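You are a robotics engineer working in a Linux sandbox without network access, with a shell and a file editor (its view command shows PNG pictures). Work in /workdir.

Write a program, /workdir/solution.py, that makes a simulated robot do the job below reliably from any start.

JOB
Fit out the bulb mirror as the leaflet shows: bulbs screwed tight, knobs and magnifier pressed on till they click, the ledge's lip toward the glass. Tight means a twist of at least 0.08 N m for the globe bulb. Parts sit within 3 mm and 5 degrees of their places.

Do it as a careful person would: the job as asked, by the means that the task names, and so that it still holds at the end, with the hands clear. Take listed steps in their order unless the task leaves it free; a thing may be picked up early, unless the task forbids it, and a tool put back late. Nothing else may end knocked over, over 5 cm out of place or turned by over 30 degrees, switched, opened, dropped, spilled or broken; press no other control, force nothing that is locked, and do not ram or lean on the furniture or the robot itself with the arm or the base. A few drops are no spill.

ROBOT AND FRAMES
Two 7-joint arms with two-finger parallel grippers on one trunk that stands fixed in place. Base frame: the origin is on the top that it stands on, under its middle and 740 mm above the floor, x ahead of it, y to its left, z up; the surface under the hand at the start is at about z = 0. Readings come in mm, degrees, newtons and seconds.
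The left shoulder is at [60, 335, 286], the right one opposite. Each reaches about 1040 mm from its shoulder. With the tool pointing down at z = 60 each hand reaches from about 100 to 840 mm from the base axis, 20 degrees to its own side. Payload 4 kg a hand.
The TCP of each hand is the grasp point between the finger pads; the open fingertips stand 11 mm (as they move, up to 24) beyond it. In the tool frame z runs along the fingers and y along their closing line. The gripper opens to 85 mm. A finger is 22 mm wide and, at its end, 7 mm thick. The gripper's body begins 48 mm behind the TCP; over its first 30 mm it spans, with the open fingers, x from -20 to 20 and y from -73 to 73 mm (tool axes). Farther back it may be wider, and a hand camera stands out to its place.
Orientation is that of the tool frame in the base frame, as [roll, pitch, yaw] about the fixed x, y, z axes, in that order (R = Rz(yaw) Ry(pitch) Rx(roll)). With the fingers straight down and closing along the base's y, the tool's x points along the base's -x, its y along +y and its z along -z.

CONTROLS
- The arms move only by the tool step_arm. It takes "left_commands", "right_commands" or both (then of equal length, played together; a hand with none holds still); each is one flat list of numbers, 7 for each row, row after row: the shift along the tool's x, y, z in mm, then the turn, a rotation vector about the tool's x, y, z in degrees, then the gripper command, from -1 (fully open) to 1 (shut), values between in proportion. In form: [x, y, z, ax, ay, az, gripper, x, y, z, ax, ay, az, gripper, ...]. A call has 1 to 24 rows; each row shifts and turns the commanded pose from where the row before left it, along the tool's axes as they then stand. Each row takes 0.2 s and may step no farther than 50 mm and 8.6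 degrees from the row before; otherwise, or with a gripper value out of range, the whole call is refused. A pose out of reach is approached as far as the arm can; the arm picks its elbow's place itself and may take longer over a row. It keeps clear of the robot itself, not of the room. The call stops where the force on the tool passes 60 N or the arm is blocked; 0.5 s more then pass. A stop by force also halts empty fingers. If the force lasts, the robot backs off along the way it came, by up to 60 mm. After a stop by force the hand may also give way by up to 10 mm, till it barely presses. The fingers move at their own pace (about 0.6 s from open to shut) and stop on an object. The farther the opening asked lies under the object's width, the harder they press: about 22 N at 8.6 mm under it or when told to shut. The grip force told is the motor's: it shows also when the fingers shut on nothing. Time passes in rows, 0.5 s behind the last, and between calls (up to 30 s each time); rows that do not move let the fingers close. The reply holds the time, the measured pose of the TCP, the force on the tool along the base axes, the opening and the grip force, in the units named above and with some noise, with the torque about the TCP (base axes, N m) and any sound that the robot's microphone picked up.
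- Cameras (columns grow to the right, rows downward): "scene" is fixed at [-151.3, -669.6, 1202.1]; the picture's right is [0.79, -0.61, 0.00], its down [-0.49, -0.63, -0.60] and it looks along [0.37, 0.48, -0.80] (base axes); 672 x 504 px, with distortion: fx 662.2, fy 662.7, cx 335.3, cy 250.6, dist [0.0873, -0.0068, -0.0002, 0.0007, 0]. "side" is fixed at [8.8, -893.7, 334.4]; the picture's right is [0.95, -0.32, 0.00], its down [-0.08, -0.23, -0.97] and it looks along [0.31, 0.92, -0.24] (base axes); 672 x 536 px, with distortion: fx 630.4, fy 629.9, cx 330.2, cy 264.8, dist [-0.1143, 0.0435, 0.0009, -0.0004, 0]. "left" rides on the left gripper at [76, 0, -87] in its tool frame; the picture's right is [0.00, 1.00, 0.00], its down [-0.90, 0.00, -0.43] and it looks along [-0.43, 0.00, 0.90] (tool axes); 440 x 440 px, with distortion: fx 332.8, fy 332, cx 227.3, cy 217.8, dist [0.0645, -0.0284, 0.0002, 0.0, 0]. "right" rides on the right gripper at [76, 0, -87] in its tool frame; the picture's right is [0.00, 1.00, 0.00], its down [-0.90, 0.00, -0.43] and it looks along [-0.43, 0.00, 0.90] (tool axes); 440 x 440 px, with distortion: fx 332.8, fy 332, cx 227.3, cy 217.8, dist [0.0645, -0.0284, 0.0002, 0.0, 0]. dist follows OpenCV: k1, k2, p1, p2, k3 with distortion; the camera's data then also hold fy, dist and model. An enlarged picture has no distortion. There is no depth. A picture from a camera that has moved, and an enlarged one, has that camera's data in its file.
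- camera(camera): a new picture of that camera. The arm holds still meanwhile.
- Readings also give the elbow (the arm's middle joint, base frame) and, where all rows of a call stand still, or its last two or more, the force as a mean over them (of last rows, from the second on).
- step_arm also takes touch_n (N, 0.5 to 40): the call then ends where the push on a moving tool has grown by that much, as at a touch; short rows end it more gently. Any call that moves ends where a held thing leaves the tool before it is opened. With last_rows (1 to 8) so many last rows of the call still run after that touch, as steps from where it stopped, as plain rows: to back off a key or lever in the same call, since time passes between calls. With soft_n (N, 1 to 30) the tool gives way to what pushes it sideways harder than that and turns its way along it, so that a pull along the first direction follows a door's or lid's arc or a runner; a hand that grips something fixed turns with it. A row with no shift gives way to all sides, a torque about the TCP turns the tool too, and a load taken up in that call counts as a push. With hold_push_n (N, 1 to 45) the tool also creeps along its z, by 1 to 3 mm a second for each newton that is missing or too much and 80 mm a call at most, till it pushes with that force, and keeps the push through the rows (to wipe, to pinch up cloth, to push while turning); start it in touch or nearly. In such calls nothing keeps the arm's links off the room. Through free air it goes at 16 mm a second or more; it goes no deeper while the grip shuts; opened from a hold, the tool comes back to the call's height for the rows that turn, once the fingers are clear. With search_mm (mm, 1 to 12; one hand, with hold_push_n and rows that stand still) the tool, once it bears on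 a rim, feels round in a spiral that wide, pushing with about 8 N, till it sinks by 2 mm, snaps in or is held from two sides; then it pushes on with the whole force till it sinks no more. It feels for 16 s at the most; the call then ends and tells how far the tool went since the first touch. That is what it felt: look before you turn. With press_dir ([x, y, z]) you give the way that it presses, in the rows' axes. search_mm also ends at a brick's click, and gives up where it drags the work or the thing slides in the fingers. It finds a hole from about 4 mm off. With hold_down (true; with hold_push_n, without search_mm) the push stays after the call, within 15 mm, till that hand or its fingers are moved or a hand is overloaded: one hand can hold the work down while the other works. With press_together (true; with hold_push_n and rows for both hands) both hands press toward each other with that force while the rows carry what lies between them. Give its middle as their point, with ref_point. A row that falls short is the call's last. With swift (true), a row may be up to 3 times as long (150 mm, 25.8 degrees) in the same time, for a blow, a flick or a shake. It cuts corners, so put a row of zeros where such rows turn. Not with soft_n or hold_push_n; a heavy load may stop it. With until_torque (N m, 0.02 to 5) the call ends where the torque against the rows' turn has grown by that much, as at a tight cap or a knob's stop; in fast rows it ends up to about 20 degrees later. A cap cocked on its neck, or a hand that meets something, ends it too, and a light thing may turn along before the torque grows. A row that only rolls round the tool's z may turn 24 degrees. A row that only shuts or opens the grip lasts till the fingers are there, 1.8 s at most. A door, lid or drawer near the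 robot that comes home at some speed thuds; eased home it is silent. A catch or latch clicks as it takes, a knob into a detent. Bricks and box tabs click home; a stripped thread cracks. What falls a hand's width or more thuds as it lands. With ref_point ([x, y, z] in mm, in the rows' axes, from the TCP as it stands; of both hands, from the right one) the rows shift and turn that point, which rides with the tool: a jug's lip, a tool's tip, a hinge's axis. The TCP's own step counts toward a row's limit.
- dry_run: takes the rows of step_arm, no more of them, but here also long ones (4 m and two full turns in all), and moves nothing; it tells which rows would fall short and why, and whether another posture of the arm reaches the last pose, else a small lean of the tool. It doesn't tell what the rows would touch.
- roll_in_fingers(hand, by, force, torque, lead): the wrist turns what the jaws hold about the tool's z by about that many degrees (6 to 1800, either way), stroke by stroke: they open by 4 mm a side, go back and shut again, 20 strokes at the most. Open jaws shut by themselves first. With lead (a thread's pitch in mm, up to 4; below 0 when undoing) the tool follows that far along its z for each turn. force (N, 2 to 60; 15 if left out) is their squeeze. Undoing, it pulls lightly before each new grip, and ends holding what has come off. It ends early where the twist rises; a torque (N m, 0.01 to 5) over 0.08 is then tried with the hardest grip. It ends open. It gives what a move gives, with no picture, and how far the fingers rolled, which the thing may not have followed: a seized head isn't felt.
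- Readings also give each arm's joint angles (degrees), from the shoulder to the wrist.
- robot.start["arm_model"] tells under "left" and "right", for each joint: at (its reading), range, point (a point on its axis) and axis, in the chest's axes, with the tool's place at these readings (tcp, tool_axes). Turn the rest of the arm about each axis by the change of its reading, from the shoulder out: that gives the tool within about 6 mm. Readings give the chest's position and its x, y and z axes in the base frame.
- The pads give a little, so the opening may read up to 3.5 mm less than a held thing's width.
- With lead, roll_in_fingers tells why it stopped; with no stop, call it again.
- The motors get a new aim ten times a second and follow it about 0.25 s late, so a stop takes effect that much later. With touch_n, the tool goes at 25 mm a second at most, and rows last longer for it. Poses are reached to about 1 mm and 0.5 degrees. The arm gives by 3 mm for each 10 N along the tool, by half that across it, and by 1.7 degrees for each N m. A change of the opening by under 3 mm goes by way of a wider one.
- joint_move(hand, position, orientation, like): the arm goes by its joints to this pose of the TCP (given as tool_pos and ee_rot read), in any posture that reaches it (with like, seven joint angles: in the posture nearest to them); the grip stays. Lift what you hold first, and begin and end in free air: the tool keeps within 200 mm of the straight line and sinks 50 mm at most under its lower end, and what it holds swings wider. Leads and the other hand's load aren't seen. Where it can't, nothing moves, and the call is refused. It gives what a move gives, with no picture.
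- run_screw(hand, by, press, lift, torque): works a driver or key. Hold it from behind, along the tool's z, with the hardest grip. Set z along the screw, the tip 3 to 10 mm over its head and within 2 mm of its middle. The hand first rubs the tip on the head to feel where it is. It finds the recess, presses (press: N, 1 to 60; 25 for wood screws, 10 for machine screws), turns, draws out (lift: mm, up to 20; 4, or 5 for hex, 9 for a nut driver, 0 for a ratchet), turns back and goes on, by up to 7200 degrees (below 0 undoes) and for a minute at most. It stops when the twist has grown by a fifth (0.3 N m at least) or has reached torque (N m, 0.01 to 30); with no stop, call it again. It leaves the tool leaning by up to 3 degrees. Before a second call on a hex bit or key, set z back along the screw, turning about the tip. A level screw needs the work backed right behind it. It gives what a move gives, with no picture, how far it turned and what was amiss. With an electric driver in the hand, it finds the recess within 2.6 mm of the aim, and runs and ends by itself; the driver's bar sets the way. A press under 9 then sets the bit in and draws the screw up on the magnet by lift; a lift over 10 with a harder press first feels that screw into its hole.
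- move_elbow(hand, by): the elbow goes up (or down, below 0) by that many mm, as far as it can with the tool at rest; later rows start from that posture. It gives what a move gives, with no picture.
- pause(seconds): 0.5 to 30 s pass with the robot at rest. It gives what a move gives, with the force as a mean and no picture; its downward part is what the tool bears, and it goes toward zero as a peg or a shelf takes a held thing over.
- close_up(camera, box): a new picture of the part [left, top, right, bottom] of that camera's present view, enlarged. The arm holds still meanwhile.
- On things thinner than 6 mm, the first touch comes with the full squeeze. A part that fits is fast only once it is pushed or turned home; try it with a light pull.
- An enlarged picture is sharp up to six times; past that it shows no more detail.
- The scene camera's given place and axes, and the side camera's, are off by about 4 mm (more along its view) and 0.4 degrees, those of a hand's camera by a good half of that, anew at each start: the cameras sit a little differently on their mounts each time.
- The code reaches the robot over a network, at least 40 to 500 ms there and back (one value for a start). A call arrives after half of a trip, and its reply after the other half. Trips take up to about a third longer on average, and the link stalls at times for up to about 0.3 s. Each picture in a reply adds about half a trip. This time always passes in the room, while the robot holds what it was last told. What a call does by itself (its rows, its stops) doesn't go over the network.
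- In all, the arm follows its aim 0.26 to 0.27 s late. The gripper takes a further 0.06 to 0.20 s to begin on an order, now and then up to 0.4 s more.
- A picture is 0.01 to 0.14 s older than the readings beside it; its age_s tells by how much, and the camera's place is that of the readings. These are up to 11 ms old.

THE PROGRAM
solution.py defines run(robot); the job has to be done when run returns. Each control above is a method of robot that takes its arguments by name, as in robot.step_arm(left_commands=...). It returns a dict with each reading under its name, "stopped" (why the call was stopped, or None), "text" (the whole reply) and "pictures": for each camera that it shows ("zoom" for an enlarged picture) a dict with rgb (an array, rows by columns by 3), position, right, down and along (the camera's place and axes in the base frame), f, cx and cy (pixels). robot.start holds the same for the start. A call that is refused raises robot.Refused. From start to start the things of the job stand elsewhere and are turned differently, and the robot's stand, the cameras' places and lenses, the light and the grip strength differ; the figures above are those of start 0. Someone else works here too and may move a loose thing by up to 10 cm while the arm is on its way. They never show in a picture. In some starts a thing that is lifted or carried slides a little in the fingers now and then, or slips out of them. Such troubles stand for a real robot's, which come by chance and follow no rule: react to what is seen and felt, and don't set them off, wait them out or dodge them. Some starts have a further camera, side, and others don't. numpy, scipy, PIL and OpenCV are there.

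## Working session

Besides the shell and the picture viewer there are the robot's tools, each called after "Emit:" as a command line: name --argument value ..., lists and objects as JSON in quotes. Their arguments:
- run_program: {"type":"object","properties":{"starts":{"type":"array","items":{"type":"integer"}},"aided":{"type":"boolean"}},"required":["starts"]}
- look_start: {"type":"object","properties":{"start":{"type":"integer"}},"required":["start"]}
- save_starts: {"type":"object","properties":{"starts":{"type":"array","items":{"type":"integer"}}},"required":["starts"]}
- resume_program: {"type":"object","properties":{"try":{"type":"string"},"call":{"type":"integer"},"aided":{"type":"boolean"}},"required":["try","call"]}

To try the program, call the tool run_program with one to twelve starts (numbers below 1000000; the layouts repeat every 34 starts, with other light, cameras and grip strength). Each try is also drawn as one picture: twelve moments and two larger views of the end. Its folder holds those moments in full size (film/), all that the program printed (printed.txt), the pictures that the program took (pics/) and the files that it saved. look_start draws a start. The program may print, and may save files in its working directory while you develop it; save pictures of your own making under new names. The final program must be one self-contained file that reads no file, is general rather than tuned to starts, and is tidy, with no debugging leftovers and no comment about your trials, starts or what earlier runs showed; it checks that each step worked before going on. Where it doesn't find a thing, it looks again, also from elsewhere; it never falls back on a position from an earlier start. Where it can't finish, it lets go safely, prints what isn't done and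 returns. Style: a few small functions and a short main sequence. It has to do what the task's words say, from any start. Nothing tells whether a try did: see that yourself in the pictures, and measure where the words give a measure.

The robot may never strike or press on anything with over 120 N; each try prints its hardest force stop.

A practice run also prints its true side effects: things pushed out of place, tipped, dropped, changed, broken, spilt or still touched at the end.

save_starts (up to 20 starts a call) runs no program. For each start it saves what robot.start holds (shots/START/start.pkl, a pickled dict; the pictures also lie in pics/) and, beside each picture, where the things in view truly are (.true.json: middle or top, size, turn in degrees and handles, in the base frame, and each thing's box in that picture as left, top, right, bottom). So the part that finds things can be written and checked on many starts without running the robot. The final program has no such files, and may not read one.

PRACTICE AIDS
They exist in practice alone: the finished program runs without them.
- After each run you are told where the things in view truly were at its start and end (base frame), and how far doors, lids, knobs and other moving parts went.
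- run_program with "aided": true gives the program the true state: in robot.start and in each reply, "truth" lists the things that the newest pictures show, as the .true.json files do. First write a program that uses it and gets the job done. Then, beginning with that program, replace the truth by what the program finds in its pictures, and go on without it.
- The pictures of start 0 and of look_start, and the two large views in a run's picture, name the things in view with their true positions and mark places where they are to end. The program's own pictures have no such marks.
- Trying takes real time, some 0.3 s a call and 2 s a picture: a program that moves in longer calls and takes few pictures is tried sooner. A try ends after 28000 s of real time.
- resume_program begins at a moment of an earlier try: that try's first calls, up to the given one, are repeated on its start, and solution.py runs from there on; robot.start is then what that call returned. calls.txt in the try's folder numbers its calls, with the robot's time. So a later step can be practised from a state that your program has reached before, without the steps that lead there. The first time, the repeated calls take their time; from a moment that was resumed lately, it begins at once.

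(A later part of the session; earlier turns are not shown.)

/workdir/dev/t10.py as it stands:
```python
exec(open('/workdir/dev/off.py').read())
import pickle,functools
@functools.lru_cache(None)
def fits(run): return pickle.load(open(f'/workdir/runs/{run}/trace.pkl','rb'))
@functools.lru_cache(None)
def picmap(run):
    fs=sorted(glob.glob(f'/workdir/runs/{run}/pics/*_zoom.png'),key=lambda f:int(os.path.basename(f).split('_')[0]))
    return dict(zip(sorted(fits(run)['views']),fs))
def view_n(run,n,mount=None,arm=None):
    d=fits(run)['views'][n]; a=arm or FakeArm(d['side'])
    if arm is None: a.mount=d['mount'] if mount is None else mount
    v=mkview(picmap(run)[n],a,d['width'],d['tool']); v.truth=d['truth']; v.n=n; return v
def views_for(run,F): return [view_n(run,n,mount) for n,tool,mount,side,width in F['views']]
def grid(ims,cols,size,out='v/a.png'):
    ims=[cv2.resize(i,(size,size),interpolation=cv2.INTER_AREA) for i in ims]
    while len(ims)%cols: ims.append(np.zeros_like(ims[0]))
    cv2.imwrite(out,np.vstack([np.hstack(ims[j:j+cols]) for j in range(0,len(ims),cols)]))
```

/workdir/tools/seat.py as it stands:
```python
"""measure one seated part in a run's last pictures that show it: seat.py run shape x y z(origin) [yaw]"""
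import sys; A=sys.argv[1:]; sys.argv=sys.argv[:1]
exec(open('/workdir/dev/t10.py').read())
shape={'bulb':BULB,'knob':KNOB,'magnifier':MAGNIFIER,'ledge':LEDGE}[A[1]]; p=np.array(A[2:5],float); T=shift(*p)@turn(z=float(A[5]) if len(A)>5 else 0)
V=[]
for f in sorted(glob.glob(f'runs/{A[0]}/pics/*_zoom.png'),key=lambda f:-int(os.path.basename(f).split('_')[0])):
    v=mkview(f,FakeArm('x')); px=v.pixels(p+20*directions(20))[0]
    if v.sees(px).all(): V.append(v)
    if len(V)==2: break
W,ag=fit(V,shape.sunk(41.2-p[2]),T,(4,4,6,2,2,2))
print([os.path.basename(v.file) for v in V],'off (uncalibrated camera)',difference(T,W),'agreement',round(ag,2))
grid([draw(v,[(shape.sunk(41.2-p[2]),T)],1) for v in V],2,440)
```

View /workdir/v/a.png

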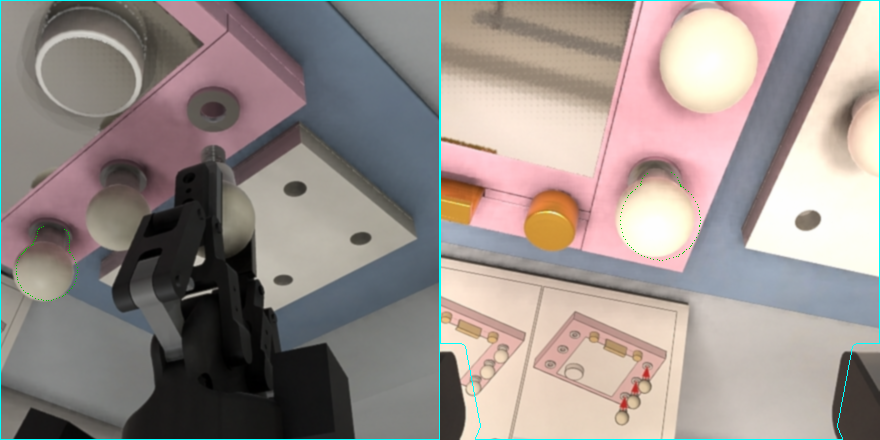

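Emit:
run_program --starts '[625200,760837,202399,115827,648985,637411,712838,210346,415894,109564,611281,794394]'

```text
start 625200: the program ran to its end; ended at 2067 s after 781 calls; force stops 0; side effects: none; picture: runs/024_start625200/film.png
truly, at the start (base frame, mm): bulb mirror frame middle [317.0, -89.0, 29.0], turned -172.0 degrees; phone ledge middle [276.0, -395.0, 13.0], turned 58.0 degrees; globe bulb middle [369.0, 302.0, 41.0], turned -98.0 degrees; globe bulb middle [314.0, 114.0, 41.0], turned -103.0 degrees; globe bulb middle [218.0, 209.0, 41.0], turned -160.0 degrees; globe bulb middle [251.0, 323.0, 41.0], turned -44.0 degrees; globe bulb middle [543.0, 155.0, 35.0], turned -36.0 degrees; globe bulb middle [81.0, 18.0, 16.0], turned -50.0 degrees; dimmer knob middle [214.0, -343.0, 16.0], turned -55.0 degrees; dimmer knob middle [421.0, -431.0, 16.0], turned 55.0 degrees; round magnifier middle [413.0, -341.0, 15.0], turned -91.0 degrees; bulb mirror leaflet middle [643.0, -95.0, 133.0], turned -90.0 degrees; blue work board middle [363.0, -95.0, 8.0], turned -90.0 degrees; bulb holder middle [363.0, 195.0, 17.0], turned -90.0 degrees; dressing table light button middle [738.0, -530.0, 363.0], slid to -0.0 (shut 0.0, open 3.0); ceiling light button middle [738.0, -590.0, 363.0], slid to -0.0 (shut 0.0, open 3.0)
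truly, at the end (base frame, mm): bulb mirror frame middle [317.0, -90.0, 29.0], turned -172.0 degrees; phone ledge middle [304.0, 9.0, 47.0], turned -172.0 degrees; globe bulb middle [442.0, -82.0, 60.0], turned 114.0 degrees; globe bulb middle [184.0, -37.0, 59.0], turned -169.0 degrees; globe bulb middle [453.0, -162.0, 60.0], turned 119.0 degrees; globe bulb middle [431.0, -3.0, 60.0], turned 176.0 degrees; globe bulb middle [195.0, -117.0, 59.0], turned -71.0 degrees; globe bulb middle [206.0, -196.0, 59.0], turned -17.0 degrees; dimmer knob middle [377.0, 24.0, 52.0], turned -50.0 degrees; dimmer knob middle [229.0, 3.0, 52.0], turned 64.0 degrees; round magnifier middle [272.0, -167.0, 51.0], turned 68.0 degrees; bulb holder middle [363.0, 195.0, 17.0], turned -90.0 degrees
truly, parts that move: dressing table light button slides from 0 (shut) to 3 (open) mm: -0 at the start, -0 to -0 on the way, -0 at the end; ceiling light button slides from 0 (shut) to 3 (open) mm: -0 at the start, -0 to -0 on the way, -0 at the end
The mirror is fitted out.

start 760837: the program ran to its end; ended at 2284 s after 915 calls; force stops 0; side effects: none; picture: runs/024_start760837/film.png
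truly, at the start (base frame, mm): bulb mirror frame middle [381.0, -45.0, 29.0], turned -94.0 degrees; phone ledge middle [338.0, -316.0, 13.0], turned -46.0 degrees; globe bulb middle [277.0, 350.0, 21.0], turned 55.0 degrees; globe bulb middle [349.0, 346.0, 41.0], turned 47.0 degrees; globe bulb middle [503.0, 177.0, 41.0], turned -160.0 degrees; globe bulb middle [478.0, 373.0, 41.0], turned 60.0 degrees; globe bulb middle [183.0, 31.0, 35.0], turned -61.0 degrees; globe bulb middle [200.0, 270.0, 41.0], turned -59.0 degrees; dimmer knob middle [429.0, -244.0, 16.0], turned 93.0 degrees; dimmer knob middle [282.0, -469.0, 16.0], turned -35.0 degrees; round magnifier middle [206.0, -373.0, 15.0], turned -12.0 degrees; bulb holder middle [363.0, 245.0, 17.0], turned -90.0 degrees; bulb mirror leaflet middle [643.0, -45.0, 133.0], turned -90.0 degrees; blue work board middle [363.0, -45.0, 8.0], turned -90.0 degrees; ceiling light button middle [738.0, -540.0, 363.0], slid to -0.0 (shut 0.0, open 3.0)
truly, at the end (base frame, mm): bulb mirror frame middle [381.0, -46.0, 29.0], turned -94.0 degrees; phone ledge middle [282.0, -40.0, 47.0], turned -94.0 degrees; globe bulb middle [463.0, -176.0, 59.0], turned -67.0 degrees; globe bulb middle [399.0, 78.0, 59.0], turned 105.0 degrees; globe bulb middle [479.0, 73.0, 59.0], turned -72.0 degrees; globe bulb middle [319.0, 83.0, 59.0], turned 57.0 degrees; globe bulb middle [304.0, -166.0, 59.0], turned -152.0 degrees; globe bulb middle [384.0, -171.0, 59.0], turned 13.0 degrees; dimmer knob middle [282.0, 36.0, 52.0], turned 65.0 degrees; dimmer knob middle [273.0, -114.0, 52.0], turned 30.0 degrees; round magnifier middle [448.0, -105.0, 51.0], turned 15.0 degrees; bulb holder middle [363.0, 245.0, 17.0], turned -90.0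 degrees
truly, parts that move: ceiling light button slides from 0 (shut) to 3 (open) mm: -0 at the start, -0 to -0 on the way, -0 at the end
Looking again: the right hand missed the knob.
The mirror is fitted out.

start 202399: the program ran to its end; ended at 2140 s after 781 calls; force stops 0; side effects: none; picture: runs/024_start202399/film.png
truly, at the start (base frame, mm): bulb mirror frame middle [358.0, -95.0, 29.0], turned -90.0 degrees; phone ledge middle [450.0, -493.0, 13.0], turned -112.0 degrees; globe bulb middle [287.0, 233.0, 45.0], turned -90.0 degrees; globe bulb middle [224.0, 246.0, 41.0], turned -4.0 degrees; globe bulb middle [436.0, 305.0, 41.0], turned 107.0 degrees; globe bulb middle [317.0, 322.0, 41.0], turned -79.0 degrees; globe bulb middle [363.0, 233.0, 45.0], turned -55.0 degrees; globe bulb middle [506.0, 251.0, 41.0], turned 89.0 degrees; dimmer knob middle [199.0, -292.0, 16.0], turned 37.0 degrees; dimmer knob middle [529.0, -470.0, 16.0], turned 20.0 degrees; round magnifier middle [350.0, -474.0, 15.0], turned -27.0 degrees; bulb holder middle [363.0, 195.0, 17.0], turned -90.0 degrees; blue work board middle [363.0, -95.0, 8.0], turned -90.0 degrees; bulb mirror leaflet middle [643.0, -95.0, 133.0], turned -90.0 degrees
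truly, at the end (base frame, mm): bulb mirror frame middle [357.0, -94.0, 29.0], turned -90.0 degrees; phone ledge middle [258.0, -94.0, 47.0], turned -90.0 degrees; globe bulb middle [448.0, -219.0, 59.0], turned -118.0 degrees; globe bulb middle [287.0, 31.0, 59.0], turned -4.0 degrees; globe bulb middle [367.0, 31.0, 59.0], turned 93.0 degrees; globe bulb middle [447.0, 31.0, 59.0], turned -30.0 degrees; globe bulb middle [288.0, -219.0, 60.0], turned -22.0 degrees; globe bulb middle [368.0, -219.0, 60.0], turned 146.0 degrees; dimmer knob middle [253.0, -169.0, 52.0], turned 77.0 degrees; dimmer knob middle [253.0, -19.0, 52.0], turned 139.0 degrees; round magnifier middle [427.0, -149.0, 51.0], turned 18.0 degrees; bulb holder middle [363.0, 195.0, 17.0], turned -90.0 degrees
truly, parts that move: dressing table light button slides from 0 (shut) to 3 (open) mm: -0 at the start, -0 to -0 on the way, -0 at the end; ceiling light button slides from 0 (shut) to 3 (open) mm: -0 at the start, -0 to -0 on the way, -0 at the end
The mirror is fitted out.

start 115827: the program ran to its end; ended at 2664 s after 1058 calls; force stops 0; side effects: none; picture: runs/024_start115827/film.png
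truly, at the start (base frame, mm): bulb mirror frame middle [292.0, -53.0, 28.0], turned 180.0 degrees; phone ledge middle [427.0, -445.0, 13.0], turned 138.0 degrees; globe bulb middle [495.0, 65.0, 41.0], turned -45.0 degrees; globe bulb middle [438.0, 382.0, 41.0], turned -112.0 degrees; globe bulb middle [303.0, 344.0, 41.0], turned -83.0 degrees; globe bulb middle [247.0, 149.0, 41.0], turned 122.0 degrees; globe bulb middle [178.0, 173.0, 35.0], turned -69.0 degrees; globe bulb middle [503.0, 180.0, 41.0], turned -40.0 degrees; dimmer knob middle [514.0, -284.0, 16.0], turned 92.0 degrees; dimmer knob middle [206.0, -372.0, 16.0], turned -164.0 degrees; round magnifier middle [388.0, -312.0, 15.0], turned -73.0 degrees; bulb holder middle [363.0, 245.0, 17.0], turned -90.0 degrees; bulb mirror leaflet middle [645.0, -20.0, 133.0], turned -90.0 degrees; blue work board middle [363.0, -45.0, 8.0], turned -90.0 degrees; dressing table light button middle [738.0, -480.0, 363.0], slid to -0.0 (shut 0.0, open 3.0); ceiling light button middle [738.0, -540.0, 363.0], slid to -0.0 (shut 0.0, open 3.0)
truly, at the end (base frame, mm): bulb mirror frame middle [290.0, -53.0, 28.0], turned 180.0 degrees; phone ledge middle [290.0, 46.0, 46.0], turned 180.0 degrees; globe bulb middle [415.0, 17.0, 59.0], turned -46.0 degrees; globe bulb middle [165.0, 17.0, 57.0], turned -127.0 degrees; globe bulb middle [165.0, -63.0, 57.0], turned -67.0 degrees; globe bulb middle [415.0, -143.0, 59.0], turned 109.0 degrees; globe bulb middle [165.0, -143.0, 57.0], turned -99.0 degrees; globe bulb middle [415.0, -63.0, 59.0], turned -39.0 degrees; dimmer knob middle [215.0, 51.0, 50.0], turned 152.0 degrees; dimmer knob middle [365.0, 51.0, 52.0], turned -30.0 degrees; round magnifier middle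 [235.0, -123.0, 49.0], turned -162.0 degrees; bulb holder middle [363.0, 245.0, 17.0], turned -90.0 degrees
truly, parts that move: dressing table light button slides from 0 (shut) to 3 (open) mm: -0 at the start, -0 to -0 on the way, -0 at the end; ceiling light button slides from 0 (shut) to 3 (open) mm: -0 at the start, -0 to -0 on the way, -0 at the end
Looking again: the ledge is no longer where it was.
Looking again: the knob has shifted in the fingers.
The mirror is fitted out.

start 648985: the program ran to its end; ended at 2032 s after 763 calls; force stops 0; side effects: none; picture: runs/024_start648985/film.png
truly, at the start (base frame, mm): bulb mirror frame middle [358.0, 55.0, 29.0], turned -90.0 degrees; phone ledge middle [209.0, -190.0, 13.0], turned -86.0 degrees; globe bulb middle [268.0, 461.0, 41.0], turned 115.0 degrees; globe bulb middle [180.0, 128.0, 35.0], turned 29.0 degrees; globe bulb middle [515.0, 434.0, 41.0], turned -92.0 degrees; globe bulb middle [511.0, 350.0, 41.0], turned -19.0 degrees; globe bulb middle [113.0, 84.0, 16.0], turned -150.0 degrees; globe bulb middle [420.0, 256.0, 41.0], turned -123.0 degrees; dimmer knob middle [133.0, -260.0, 10.0], turned 120.0 degrees; dimmer knob middle [305.0, -148.0, 16.0], turned -153.0 degrees; round magnifier middle [276.0, -343.0, 15.0], turned -179.0 degrees; bulb holder middle [363.0, 345.0, 17.0], turned -90.0 degrees; blue work board middle [363.0, 55.0, 8.0], turned -90.0 degrees; bulb mirror leaflet middle [645.0, 59.0, 133.0], turned -90.0 degrees
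truly, at the end (base frame, mm): bulb mirror frame middle [358.0, 55.0, 29.0], turned -90.0 degrees; phone ledge middle [259.0, 55.0, 47.0], turned -90.0 degrees; globe bulb middle [369.0, -70.0, 59.0], turned 116.0 degrees; globe bulb middle [289.0, -70.0, 59.0], turned 76.0 degrees; globe bulb middle [288.0, 180.0, 59.0], turned -85.0 degrees; globe bulb middle [368.0, 180.0, 59.0], turned -18.0 degrees; globe bulb middle [449.0, -69.0, 59.0], turned 81.0 degrees; globe bulb middle [448.0, 181.0, 59.0], turned 178.0 degrees; dimmer knob middle [254.0, 130.0, 52.0], turned 34.0 degrees; dimmer knob middle [254.0, -20.0, 52.0], turned 143.0 degrees; round magnifier middle [428.0, 1.0, 51.0], turned 135.0 degrees; bulb holder middle [363.0, 345.0, 17.0], turned -90.0 degrees
The mirror is fitted out.

start 637411: the program ran to its end; ended at 2613 s after 1043 calls; force stops 0; side effects: none; picture: runs/024_start637411/film.png
truly, at the start (base frame, mm): bulb mirror frame middle [358.0, 5.0, 29.0], turned -90.0 degrees; phone ledge middle [413.0, -211.0, 13.0], turned -54.0 degrees; globe bulb middle [425.0, 203.0, 41.0], turned 78.0 degrees; globe bulb middle [434.0, 423.0, 41.0], turned -77.0 degrees; globe bulb middle [533.0, 271.0, 29.0], turned -153.0 degrees; globe bulb middle [264.0, 427.0, 41.0], turned 25.0 degrees; globe bulb middle [540.0, 229.0, 19.0], turned -43.0 degrees; globe bulb middle [178.0, 271.0, 35.0], turned 163.0 degrees; dimmer knob middle [385.0, -365.0, 16.0], turned 139.0 degrees; dimmer knob middle [197.0, -152.0, 16.0], turned 170.0 degrees; round magnifier middle [541.0, -343.0, 14.0], turned -130.0 degrees; bulb holder middle [363.0, 295.0, 17.0], turned -90.0 degrees; bulb mirror leaflet middle [643.0, 5.0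, 133.0], turned -90.0 degrees; blue work board middle [363.0, 5.0, 8.0], turned -90.0 degrees; dressing table light button middle [738.0, -430.0, 363.0], slid to -0.0 (shut 0.0, open 3.0); ceiling light button middle [738.0, -490.0, 363.0], slid to -0.0 (shut 0.0, open 3.0)
truly, at the end (base frame, mm): bulb mirror frame middle [358.0, 5.0, 29.0], turned -90.0 degrees; phone ledge middle [258.0, 5.0, 47.0], turned -91.0 degrees; globe bulb middle [368.0, -120.0, 59.0], turned 72.0 degrees; globe bulb middle [368.0, 130.0, 59.0], turned -107.0 degrees; globe bulb middle [448.0, -120.0, 59.0], turned 23.0 degrees; globe bulb middle [288.0, 130.0, 59.0], turned -35.0 degrees; globe bulb middle [288.0, -120.0, 59.0], turned 136.0 degrees; globe bulb middle [448.0, 130.0, 59.0], turned -104.0 degrees; dimmer knob middle [254.0, 80.0, 52.0], turned -103.0 degrees; dimmer knob middle [254.0, -70.0, 52.0], turned 153.0 degrees; round magnifier middle [428.0, -50.0, 51.0], turned -56.0 degrees; bulb holder middle [363.0, 295.0, 17.0], turned -90.0 degrees
truly, parts that move: dressing table light button slides from 0 (shut) to 3 (open) mm: -0 at the start, -0 to -0 on the way, -0 at the end; ceiling light button slides from 0 (shut) to 3 (open) mm: -0 at the start, -0 to -0 on the way, -0 at the end
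Looking again: the left hand missed the knob.
Looking again: the bulb is no longer where it was.
The mirror is fitted out.

start 712838: the program ran to its end; ended at 2504 s after 884 calls; force stops 0; side effects: none; picture: runs/024_start712838/film.png
truly, at the start (base frame, mm): bulb mirror frame middle [358.0, -45.0, 29.0], turned -90.0 degrees; phone ledge middle [272.0, -475.0, 13.0], turned 95.0 degrees; globe bulb middle [311.0, 347.0, 41.0], turned 169.0 degrees; globe bulb middle [200.0, 163.0, 41.0], turned 94.0 degrees; globe bulb middle [383.0, 350.0, 41.0], turned 29.0 degrees; globe bulb middle [275.0, 153.0, 41.0], turned 93.0 degrees; globe bulb middle [500.0, 213.0, 41.0], turned -166.0 degrees; globe bulb middle [211.0, 229.0, 41.0], turned -140.0 degrees; dimmer knob middle [430.0, -436.0, 16.0], turned -79.0 degrees; dimmer knob middle [147.0, -333.0, 10.0], turned 76.0 degrees; round magnifier middle [285.0, -306.0, 15.0], turned -80.0 degrees; bulb holder middle [363.0, 245.0, 17.0], turned -90.0 degrees; bulb mirror leaflet middle [643.0, -45.0, 133.0], turned -90.0 degrees; blue work board middle [363.0, -45.0, 8.0], turned -90.0 degrees
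truly, at the end (base frame, mm): bulb mirror frame middle [357.0, -45.0, 29.0], turned -90.0 degrees; phone ledge middle [258.0, -45.0, 47.0], turned -90.0 degrees; globe bulb middle [367.0, 80.0, 59.0], turned -129.0 degrees; globe bulb middle [367.0, -170.0, 59.0], turned -55.0 degrees; globe bulb middle [287.0, 80.0, 59.0], turned 47.0 degrees; globe bulb middle [287.0, -170.0, 59.0], turned 63.0 degrees; globe bulb middle [447.0, 80.0, 59.0], turned -74.0 degrees; globe bulb middle [447.0, -170.0, 59.0], turned 146.0 degrees; dimmer knob middle [253.0, 30.0, 52.0], turned 42.0 degrees; dimmer knob middle [253.0, -120.0, 52.0], turned 106.0 degrees; round magnifier middle [427.0, -100.0, 51.0], turned -141.0 degrees; bulb holder middle [363.0, 245.0, 17.0], turned -90.0 degrees
Looking again: the right hand missed the knob.
The mirror is fitted out.

start 210346: the program ran to its end; ended at 2130 s after 790 calls; force stops 0; side effects: none; picture: runs/024_start210346/film.png
truly, at the start (base frame, mm): bulb mirror frame middle [322.0, -12.0, 29.0], turned 88.0 degrees; phone ledge middle [503.0, -274.0, 11.0], turned 118.0 degrees; globe bulb middle [326.0, 204.0, 41.0], turned -87.0 degrees; globe bulb middle [494.0, 278.0, 18.0], turned 19.0 degrees; globe bulb middle [467.0, 315.0, 41.0], turned 153.0 degrees; globe bulb middle [351.0, 412.0, 41.0], turned -57.0 degrees; globe bulb middle [458.0, 399.0, 41.0], turned -77.0 degrees; globe bulb middle [187.0, 317.0, 41.0], turned -13.0 degrees; dimmer knob middle [241.0, -393.0, 16.0], turned 18.0 degrees; dimmer knob middle [181.0, -290.0, 16.0], turned 173.0 degrees; round magnifier middle [336.0, -353.0, 15.0], turned 159.0 degrees; bulb mirror leaflet middle [596.0, -3.0, 133.0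], turned -90.0 degrees; bulb holder middle [313.0, 295.0, 17.0], turned -90.0 degrees; blue work board middle [313.0, 5.0, 8.0], turned -90.0 degrees; dressing table light button middle [688.0, -430.0, 363.0], slid to -0.0 (shut 0.0, open 3.0); ceiling light button middle [688.0, -490.0, 363.0], slid to -0.0 (shut 0.0, open 3.0)
truly, at the end (base frame, mm): bulb mirror frame middle [321.0, -11.0, 29.0], turned 89.0 degrees; phone ledge middle [421.0, -14.0, 47.0], turned 89.0 degrees; globe bulb middle [395.0, 112.0, 59.0], turned -177.0 degrees; globe bulb middle [235.0, 116.0, 59.0], turned -16.0 degrees; globe bulb middle [388.0, -138.0, 59.0], turned 79.0 degrees; globe bulb middle [308.0, -136.0, 59.0], turned -132.0 degrees; globe bulb middle [228.0, -134.0, 59.0], turned -137.0 degrees; globe bulb middle [315.0, 114.0, 59.0], turned 3.0 degrees; dimmer knob middle [423.0, -89.0, 52.0], turned 157.0 degrees; dimmer knob middle [427.0, 61.0, 52.0], turned 111.0 degrees; round magnifier middle [253.0, 45.0, 51.0], turned -23.0 degrees; bulb holder middle [313.0, 295.0, 17.0], turned -90.0 degrees; ceiling light button middle [688.0, -490.0, 363.0], slid to -0.0 (shut 0.0, open 3.0); dressing table light button middle [688.0, -430.0, 363.0], slid to -0.0 (shut 0.0, open 3.0)
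truly, parts that move: dressing table light button slides from 0 (shut) to 3 (open) mm: -0 at the start, -0 to -0 on the way, -0 at the end; ceiling light button slides from 0 (shut) to 3 (open) mm: -0 at the start, -0 to -0 on the way, -0 at the end
The mirror is fitted out.

start 415894: the program ran to its end; ended at 2094 s after 759 calls; force stops 0; side effects: none; picture: runs/024_start415894/film.png
truly, at the start (base frame, mm): bulb mirror frame middle [308.0, 5.0, 29.0], turned -90.0 degrees; phone ledge middle [243.0, -196.0, 13.0], turned -179.0 degrees; globe bulb middle [352.0, 416.0, 41.0], turned -159.0 degrees; globe bulb middle [454.0, 304.0, 41.0], turned -93.0 degrees; globe bulb middle [417.0, 416.0, 41.0], turned 81.0 degrees; globe bulb middle [126.0, 63.0, 35.0], turned -58.0 degrees; globe bulb middle [167.0, 237.0, 41.0], turned 10.0 degrees; globe bulb middle [235.0, 399.0, 21.0], turned -177.0 degrees; dimmer knob middle [133.0, -23.0, 14.0], turned -1.0 degrees; dimmer knob middle [137.0, -325.0, 14.0], turned -120.0 degrees; round magnifier middle [440.0, -215.0, 15.0], turned 110.0 degrees; bulb mirror leaflet middle [593.0, 5.0, 133.0], turned -90.0 degrees; blue work board middle [313.0, 5.0, 8.0], turned -90.0 degrees; bulb holder middle [313.0, 295.0, 17.0], turned -90.0 degrees
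truly, at the end (base frame, mm): bulb mirror frame middle [308.0, 5.0, 29.0], turned -90.0 degrees; phone ledge middle [208.0, 6.0, 47.0], turned -89.0 degrees; globe bulb middle [238.0, 130.0, 59.0], turned 112.0 degrees; globe bulb middle [318.0, 130.0, 59.0], turned -93.0 degrees; globe bulb middle [318.0, -120.0, 59.0], turned 52.0 degrees; globe bulb middle [238.0, -120.0, 59.0], turned 19.0 degrees; globe bulb middle [398.0, -120.0, 59.0], turned 1.0 degrees; dimmer knob middle [204.0, -70.0, 52.0], turned 52.0 degrees; dimmer knob middle [204.0, 80.0, 52.0], turned -102.0 degrees; round magnifier middle [378.0, -50.0, 51.0], turned 34.0 degrees; bulb holder middle [313.0, 295.0, 17.0], turned -90.0 degrees; ceiling light button middle [688.0, -490.0, 363.0], slid to -0.0 (shut 0.0, open 3.0)
truly, parts that move: ceiling light button slides from 0 (shut) to 3 (open) mm: -0 at the start, -0 to -0 on the way, -0 at the end
The mirror is fitted out.

start 109564: the program ran to its end; ended at 2276 s after 835 calls; force stops 0; side effects: none; picture: runs/024_start109564/film.png
truly, at the start (base frame, mm): bulb mirror frame middle [299.0, -12.0, 28.0], turned -174.0 degrees; phone ledge middle [519.0, -371.0, 13.0], turned -95.0 degrees; globe bulb middle [221.0, 347.0, 41.0], turned 155.0 degrees; globe bulb middle [481.0, 276.0, 41.0], turned 2.0 degrees; globe bulb middle [423.0, 359.0, 41.0], turned -41.0 degrees; globe bulb middle [494.0, 362.0, 41.0], turned 22.0 degrees; globe bulb middle [531.0, 213.0, 41.0], turned -138.0 degrees; globe bulb middle [198.0, 252.0, 41.0], turned -131.0 degrees; dimmer knob middle [157.0, -197.0, 10.0], turned 156.0 degrees; dimmer knob middle [164.0, -399.0, 10.0], turned 36.0 degrees; round magnifier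 middle [263.0, -371.0, 15.0], turned 81.0 degrees; blue work board middle [363.0, -45.0, 8.0], turned -90.0 degrees; bulb holder middle [363.0, 245.0, 17.0], turned -90.0 degrees; bulb mirror leaflet middle [643.0, -45.0, 133.0], turned -90.0 degrees
truly, at the end (base frame, mm): bulb mirror frame middle [297.0, -12.0, 28.0], turned -175.0 degrees; phone ledge middle [287.0, 87.0, 46.0], turned -175.0 degrees; globe bulb middle [430.0, -90.0, 60.0], turned 175.0 degrees; globe bulb middle [174.0, -34.0, 57.0], turned -144.0 degrees; globe bulb middle [422.0, -11.0, 60.0], turned 11.0 degrees; globe bulb middle [415.0, 69.0, 59.0], turned -2.0 degrees; globe bulb middle [166.0, 45.0, 57.0], turned 167.0 degrees; globe bulb middle [181.0, -114.0, 57.0], turned 143.0 degrees; dimmer knob middle [213.0, 84.0, 50.0], turned 105.0 degrees; dimmer knob middle [362.0, 98.0, 52.0], turned -3.0 degrees; round magnifier middle [249.0, -87.0, 50.0], turned 138.0 degrees; bulb holder middle [363.0, 245.0, 17.0], turned -90.0 degrees
truly, parts that move: dressing table light button slides from 0 (shut) to 3 (open) mm: -0 at the start, -0 to -0 on the way, -0 at the end; ceiling light button slides from 0 (shut) to 3 (open) mm: -0 at the start, -0 to -0 on the way, -0 at the end
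The mirror is fitted out.

start 611281: the program ran to its end; ended at 2369 s after 879 calls; force stops 0; side effects: none; picture: runs/024_start611281/film.png
truly, at the start (base frame, mm): bulb mirror frame middle [316.0, -52.0, 29.0], turned 161.0 degrees; phone ledge middle [187.0, -286.0, 12.0], turned 23.0 degrees; globe bulb middle [177.0, 171.0, 35.0], turned -113.0 degrees; globe bulb middle [225.0, 192.0, 22.0], turned 122.0 degrees; globe bulb middle [141.0, 251.0, 16.0], turned -15.0 degrees; globe bulb middle [501.0, 190.0, 41.0], turned 51.0 degrees; globe bulb middle [309.0, 343.0, 41.0], turned -37.0 degrees; globe bulb middle [569.0, 306.0, 15.0], turned -139.0 degrees; dimmer knob middle [360.0, -441.0, 16.0], turned 87.0 degrees; dimmer knob middle [295.0, -440.0, 16.0], turned -104.0 degrees; round magnifier middle [509.0, -405.0, 15.0], turned 12.0 degrees; bulb holder middle [363.0, 245.0, 17.0], turned -90.0 degrees; dressing table light button middle [738.0, -480.0, 363.0], slid to -0.0 (shut 0.0, open 3.0); bulb mirror leaflet middle [650.0, -44.0, 133.0], turned -90.0 degrees; ceiling light button middle [738.0, -540.0, 363.0], slid to -0.0 (shut 0.0, open 3.0); blue work board middle [363.0, -45.0, 8.0], turned -90.0 degrees
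truly, at the end (base frame, mm): bulb mirror frame middle [316.0, -52.0, 29.0], turned 161.0 degrees; phone ledge middle [348.0, 41.0, 47.0], turned 161.0 degrees; globe bulb middle [405.0, -178.0, 59.0], turned -101.0 degrees; globe bulb middle [195.0, -21.0, 59.0], turned 52.0 degrees; globe bulb middle [169.0, -97.0, 59.0], turned -54.0 degrees; globe bulb middle [457.0, -27.0, 59.0], turned 62.0 degrees; globe bulb middle [431.0, -103.0, 59.0], turned 5.0 degrees; globe bulb middle [221.0, 55.0, 59.0], turned 173.0 degrees; dimmer knob middle [421.0, 21.0, 52.0], turned 42.0 degrees; dimmer knob middle [279.0, 70.0, 52.0], turned -91.0 degrees; round magnifier middle [241.0, -101.0, 51.0], turned 126.0 degrees; bulb holder middle [363.0, 245.0, 17.0], turned -90.0 degrees
truly, parts that move: dressing table light button slides from 0 (shut) to 3 (open) mm: -0 at the start, -0 to -0 on the way, -0 at the end; ceiling light button slides from 0 (shut) to 3 (open) mm: -0 at the start, -0 to -0 on the way, -0 at the end
The mirror is fitted out.

start 794394: the program ran to its end; ended at 2425 s after 910 calls; force stops 0; side effects: none; picture: runs/024_start794394/film.png
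truly, at the start (base frame, mm): bulb mirror frame middle [358.0, -45.0, 29.0], turned -90.0 degrees; phone ledge middle [334.0, -406.0, 13.0], turned 146.0 degrees; globe bulb middle [229.0, 181.0, 41.0], turned -23.0 degrees; globe bulb middle [195.0, 289.0, 41.0], turned -169.0 degrees; globe bulb middle [272.0, 346.0, 41.0], turned -97.0 degrees; globe bulb middle [173.0, 86.0, 35.0], turned 130.0 degrees; globe bulb middle [365.0, 354.0, 41.0], turned 38.0 degrees; globe bulb middle [485.0, 342.0, 41.0], turned 156.0 degrees; dimmer knob middle [171.0, -91.0, 10.0], turned -64.0 degrees; dimmer knob middle [410.0, -314.0, 16.0], turned 49.0 degrees; round magnifier middle [438.0, -440.0, 15.0], turned 146.0 degrees; bulb mirror leaflet middle [645.0, -39.0, 133.0], turned -89.0 degrees; blue work board middle [363.0, -45.0, 8.0], turned -90.0 degrees; bulb holder middle [363.0, 245.0, 17.0], turned -90.0 degrees
truly, at the end (base frame, mm): bulb mirror frame middle [358.0, -46.0, 29.0], turned -90.0 degrees; phone ledge middle [258.0, -46.0, 47.0], turned -90.0 degrees; globe bulb middle [368.0, -171.0, 59.0], turned -169.0 degrees; globe bulb middle [288.0, -171.0, 60.0], turned 165.0 degrees; globe bulb middle [288.0, 79.0, 59.0], turned -96.0 degrees; globe bulb middle [448.0, -171.0, 59.0], turned 62.0 degrees; globe bulb middle [368.0, 79.0, 59.0], turned 41.0 degrees; globe bulb middle [448.0, 79.0, 59.0], turned 98.0 degrees; dimmer knob middle [254.0, -121.0, 52.0], turned -113.0 degrees; dimmer knob middle [254.0, 29.0, 52.0], turned 140.0 degrees; round magnifier middle [428.0, -101.0, 51.0], turned -51.0 degrees; bulb holder middle [363.0, 245.0, 17.0], turned -90.0 degrees
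truly, parts that move: dressing table light button slides from 0 (shut) to 3 (open) mm: -0 at the start, -0 to -0 on the way, -0 at the end; ceiling light button slides from 0 (shut) to 3 (open) mm: -0 at the start, -0 to -0 on the way, -0 at the end
Looking again: the ledge slipped from the right hand.
The mirror is fitted out.
```

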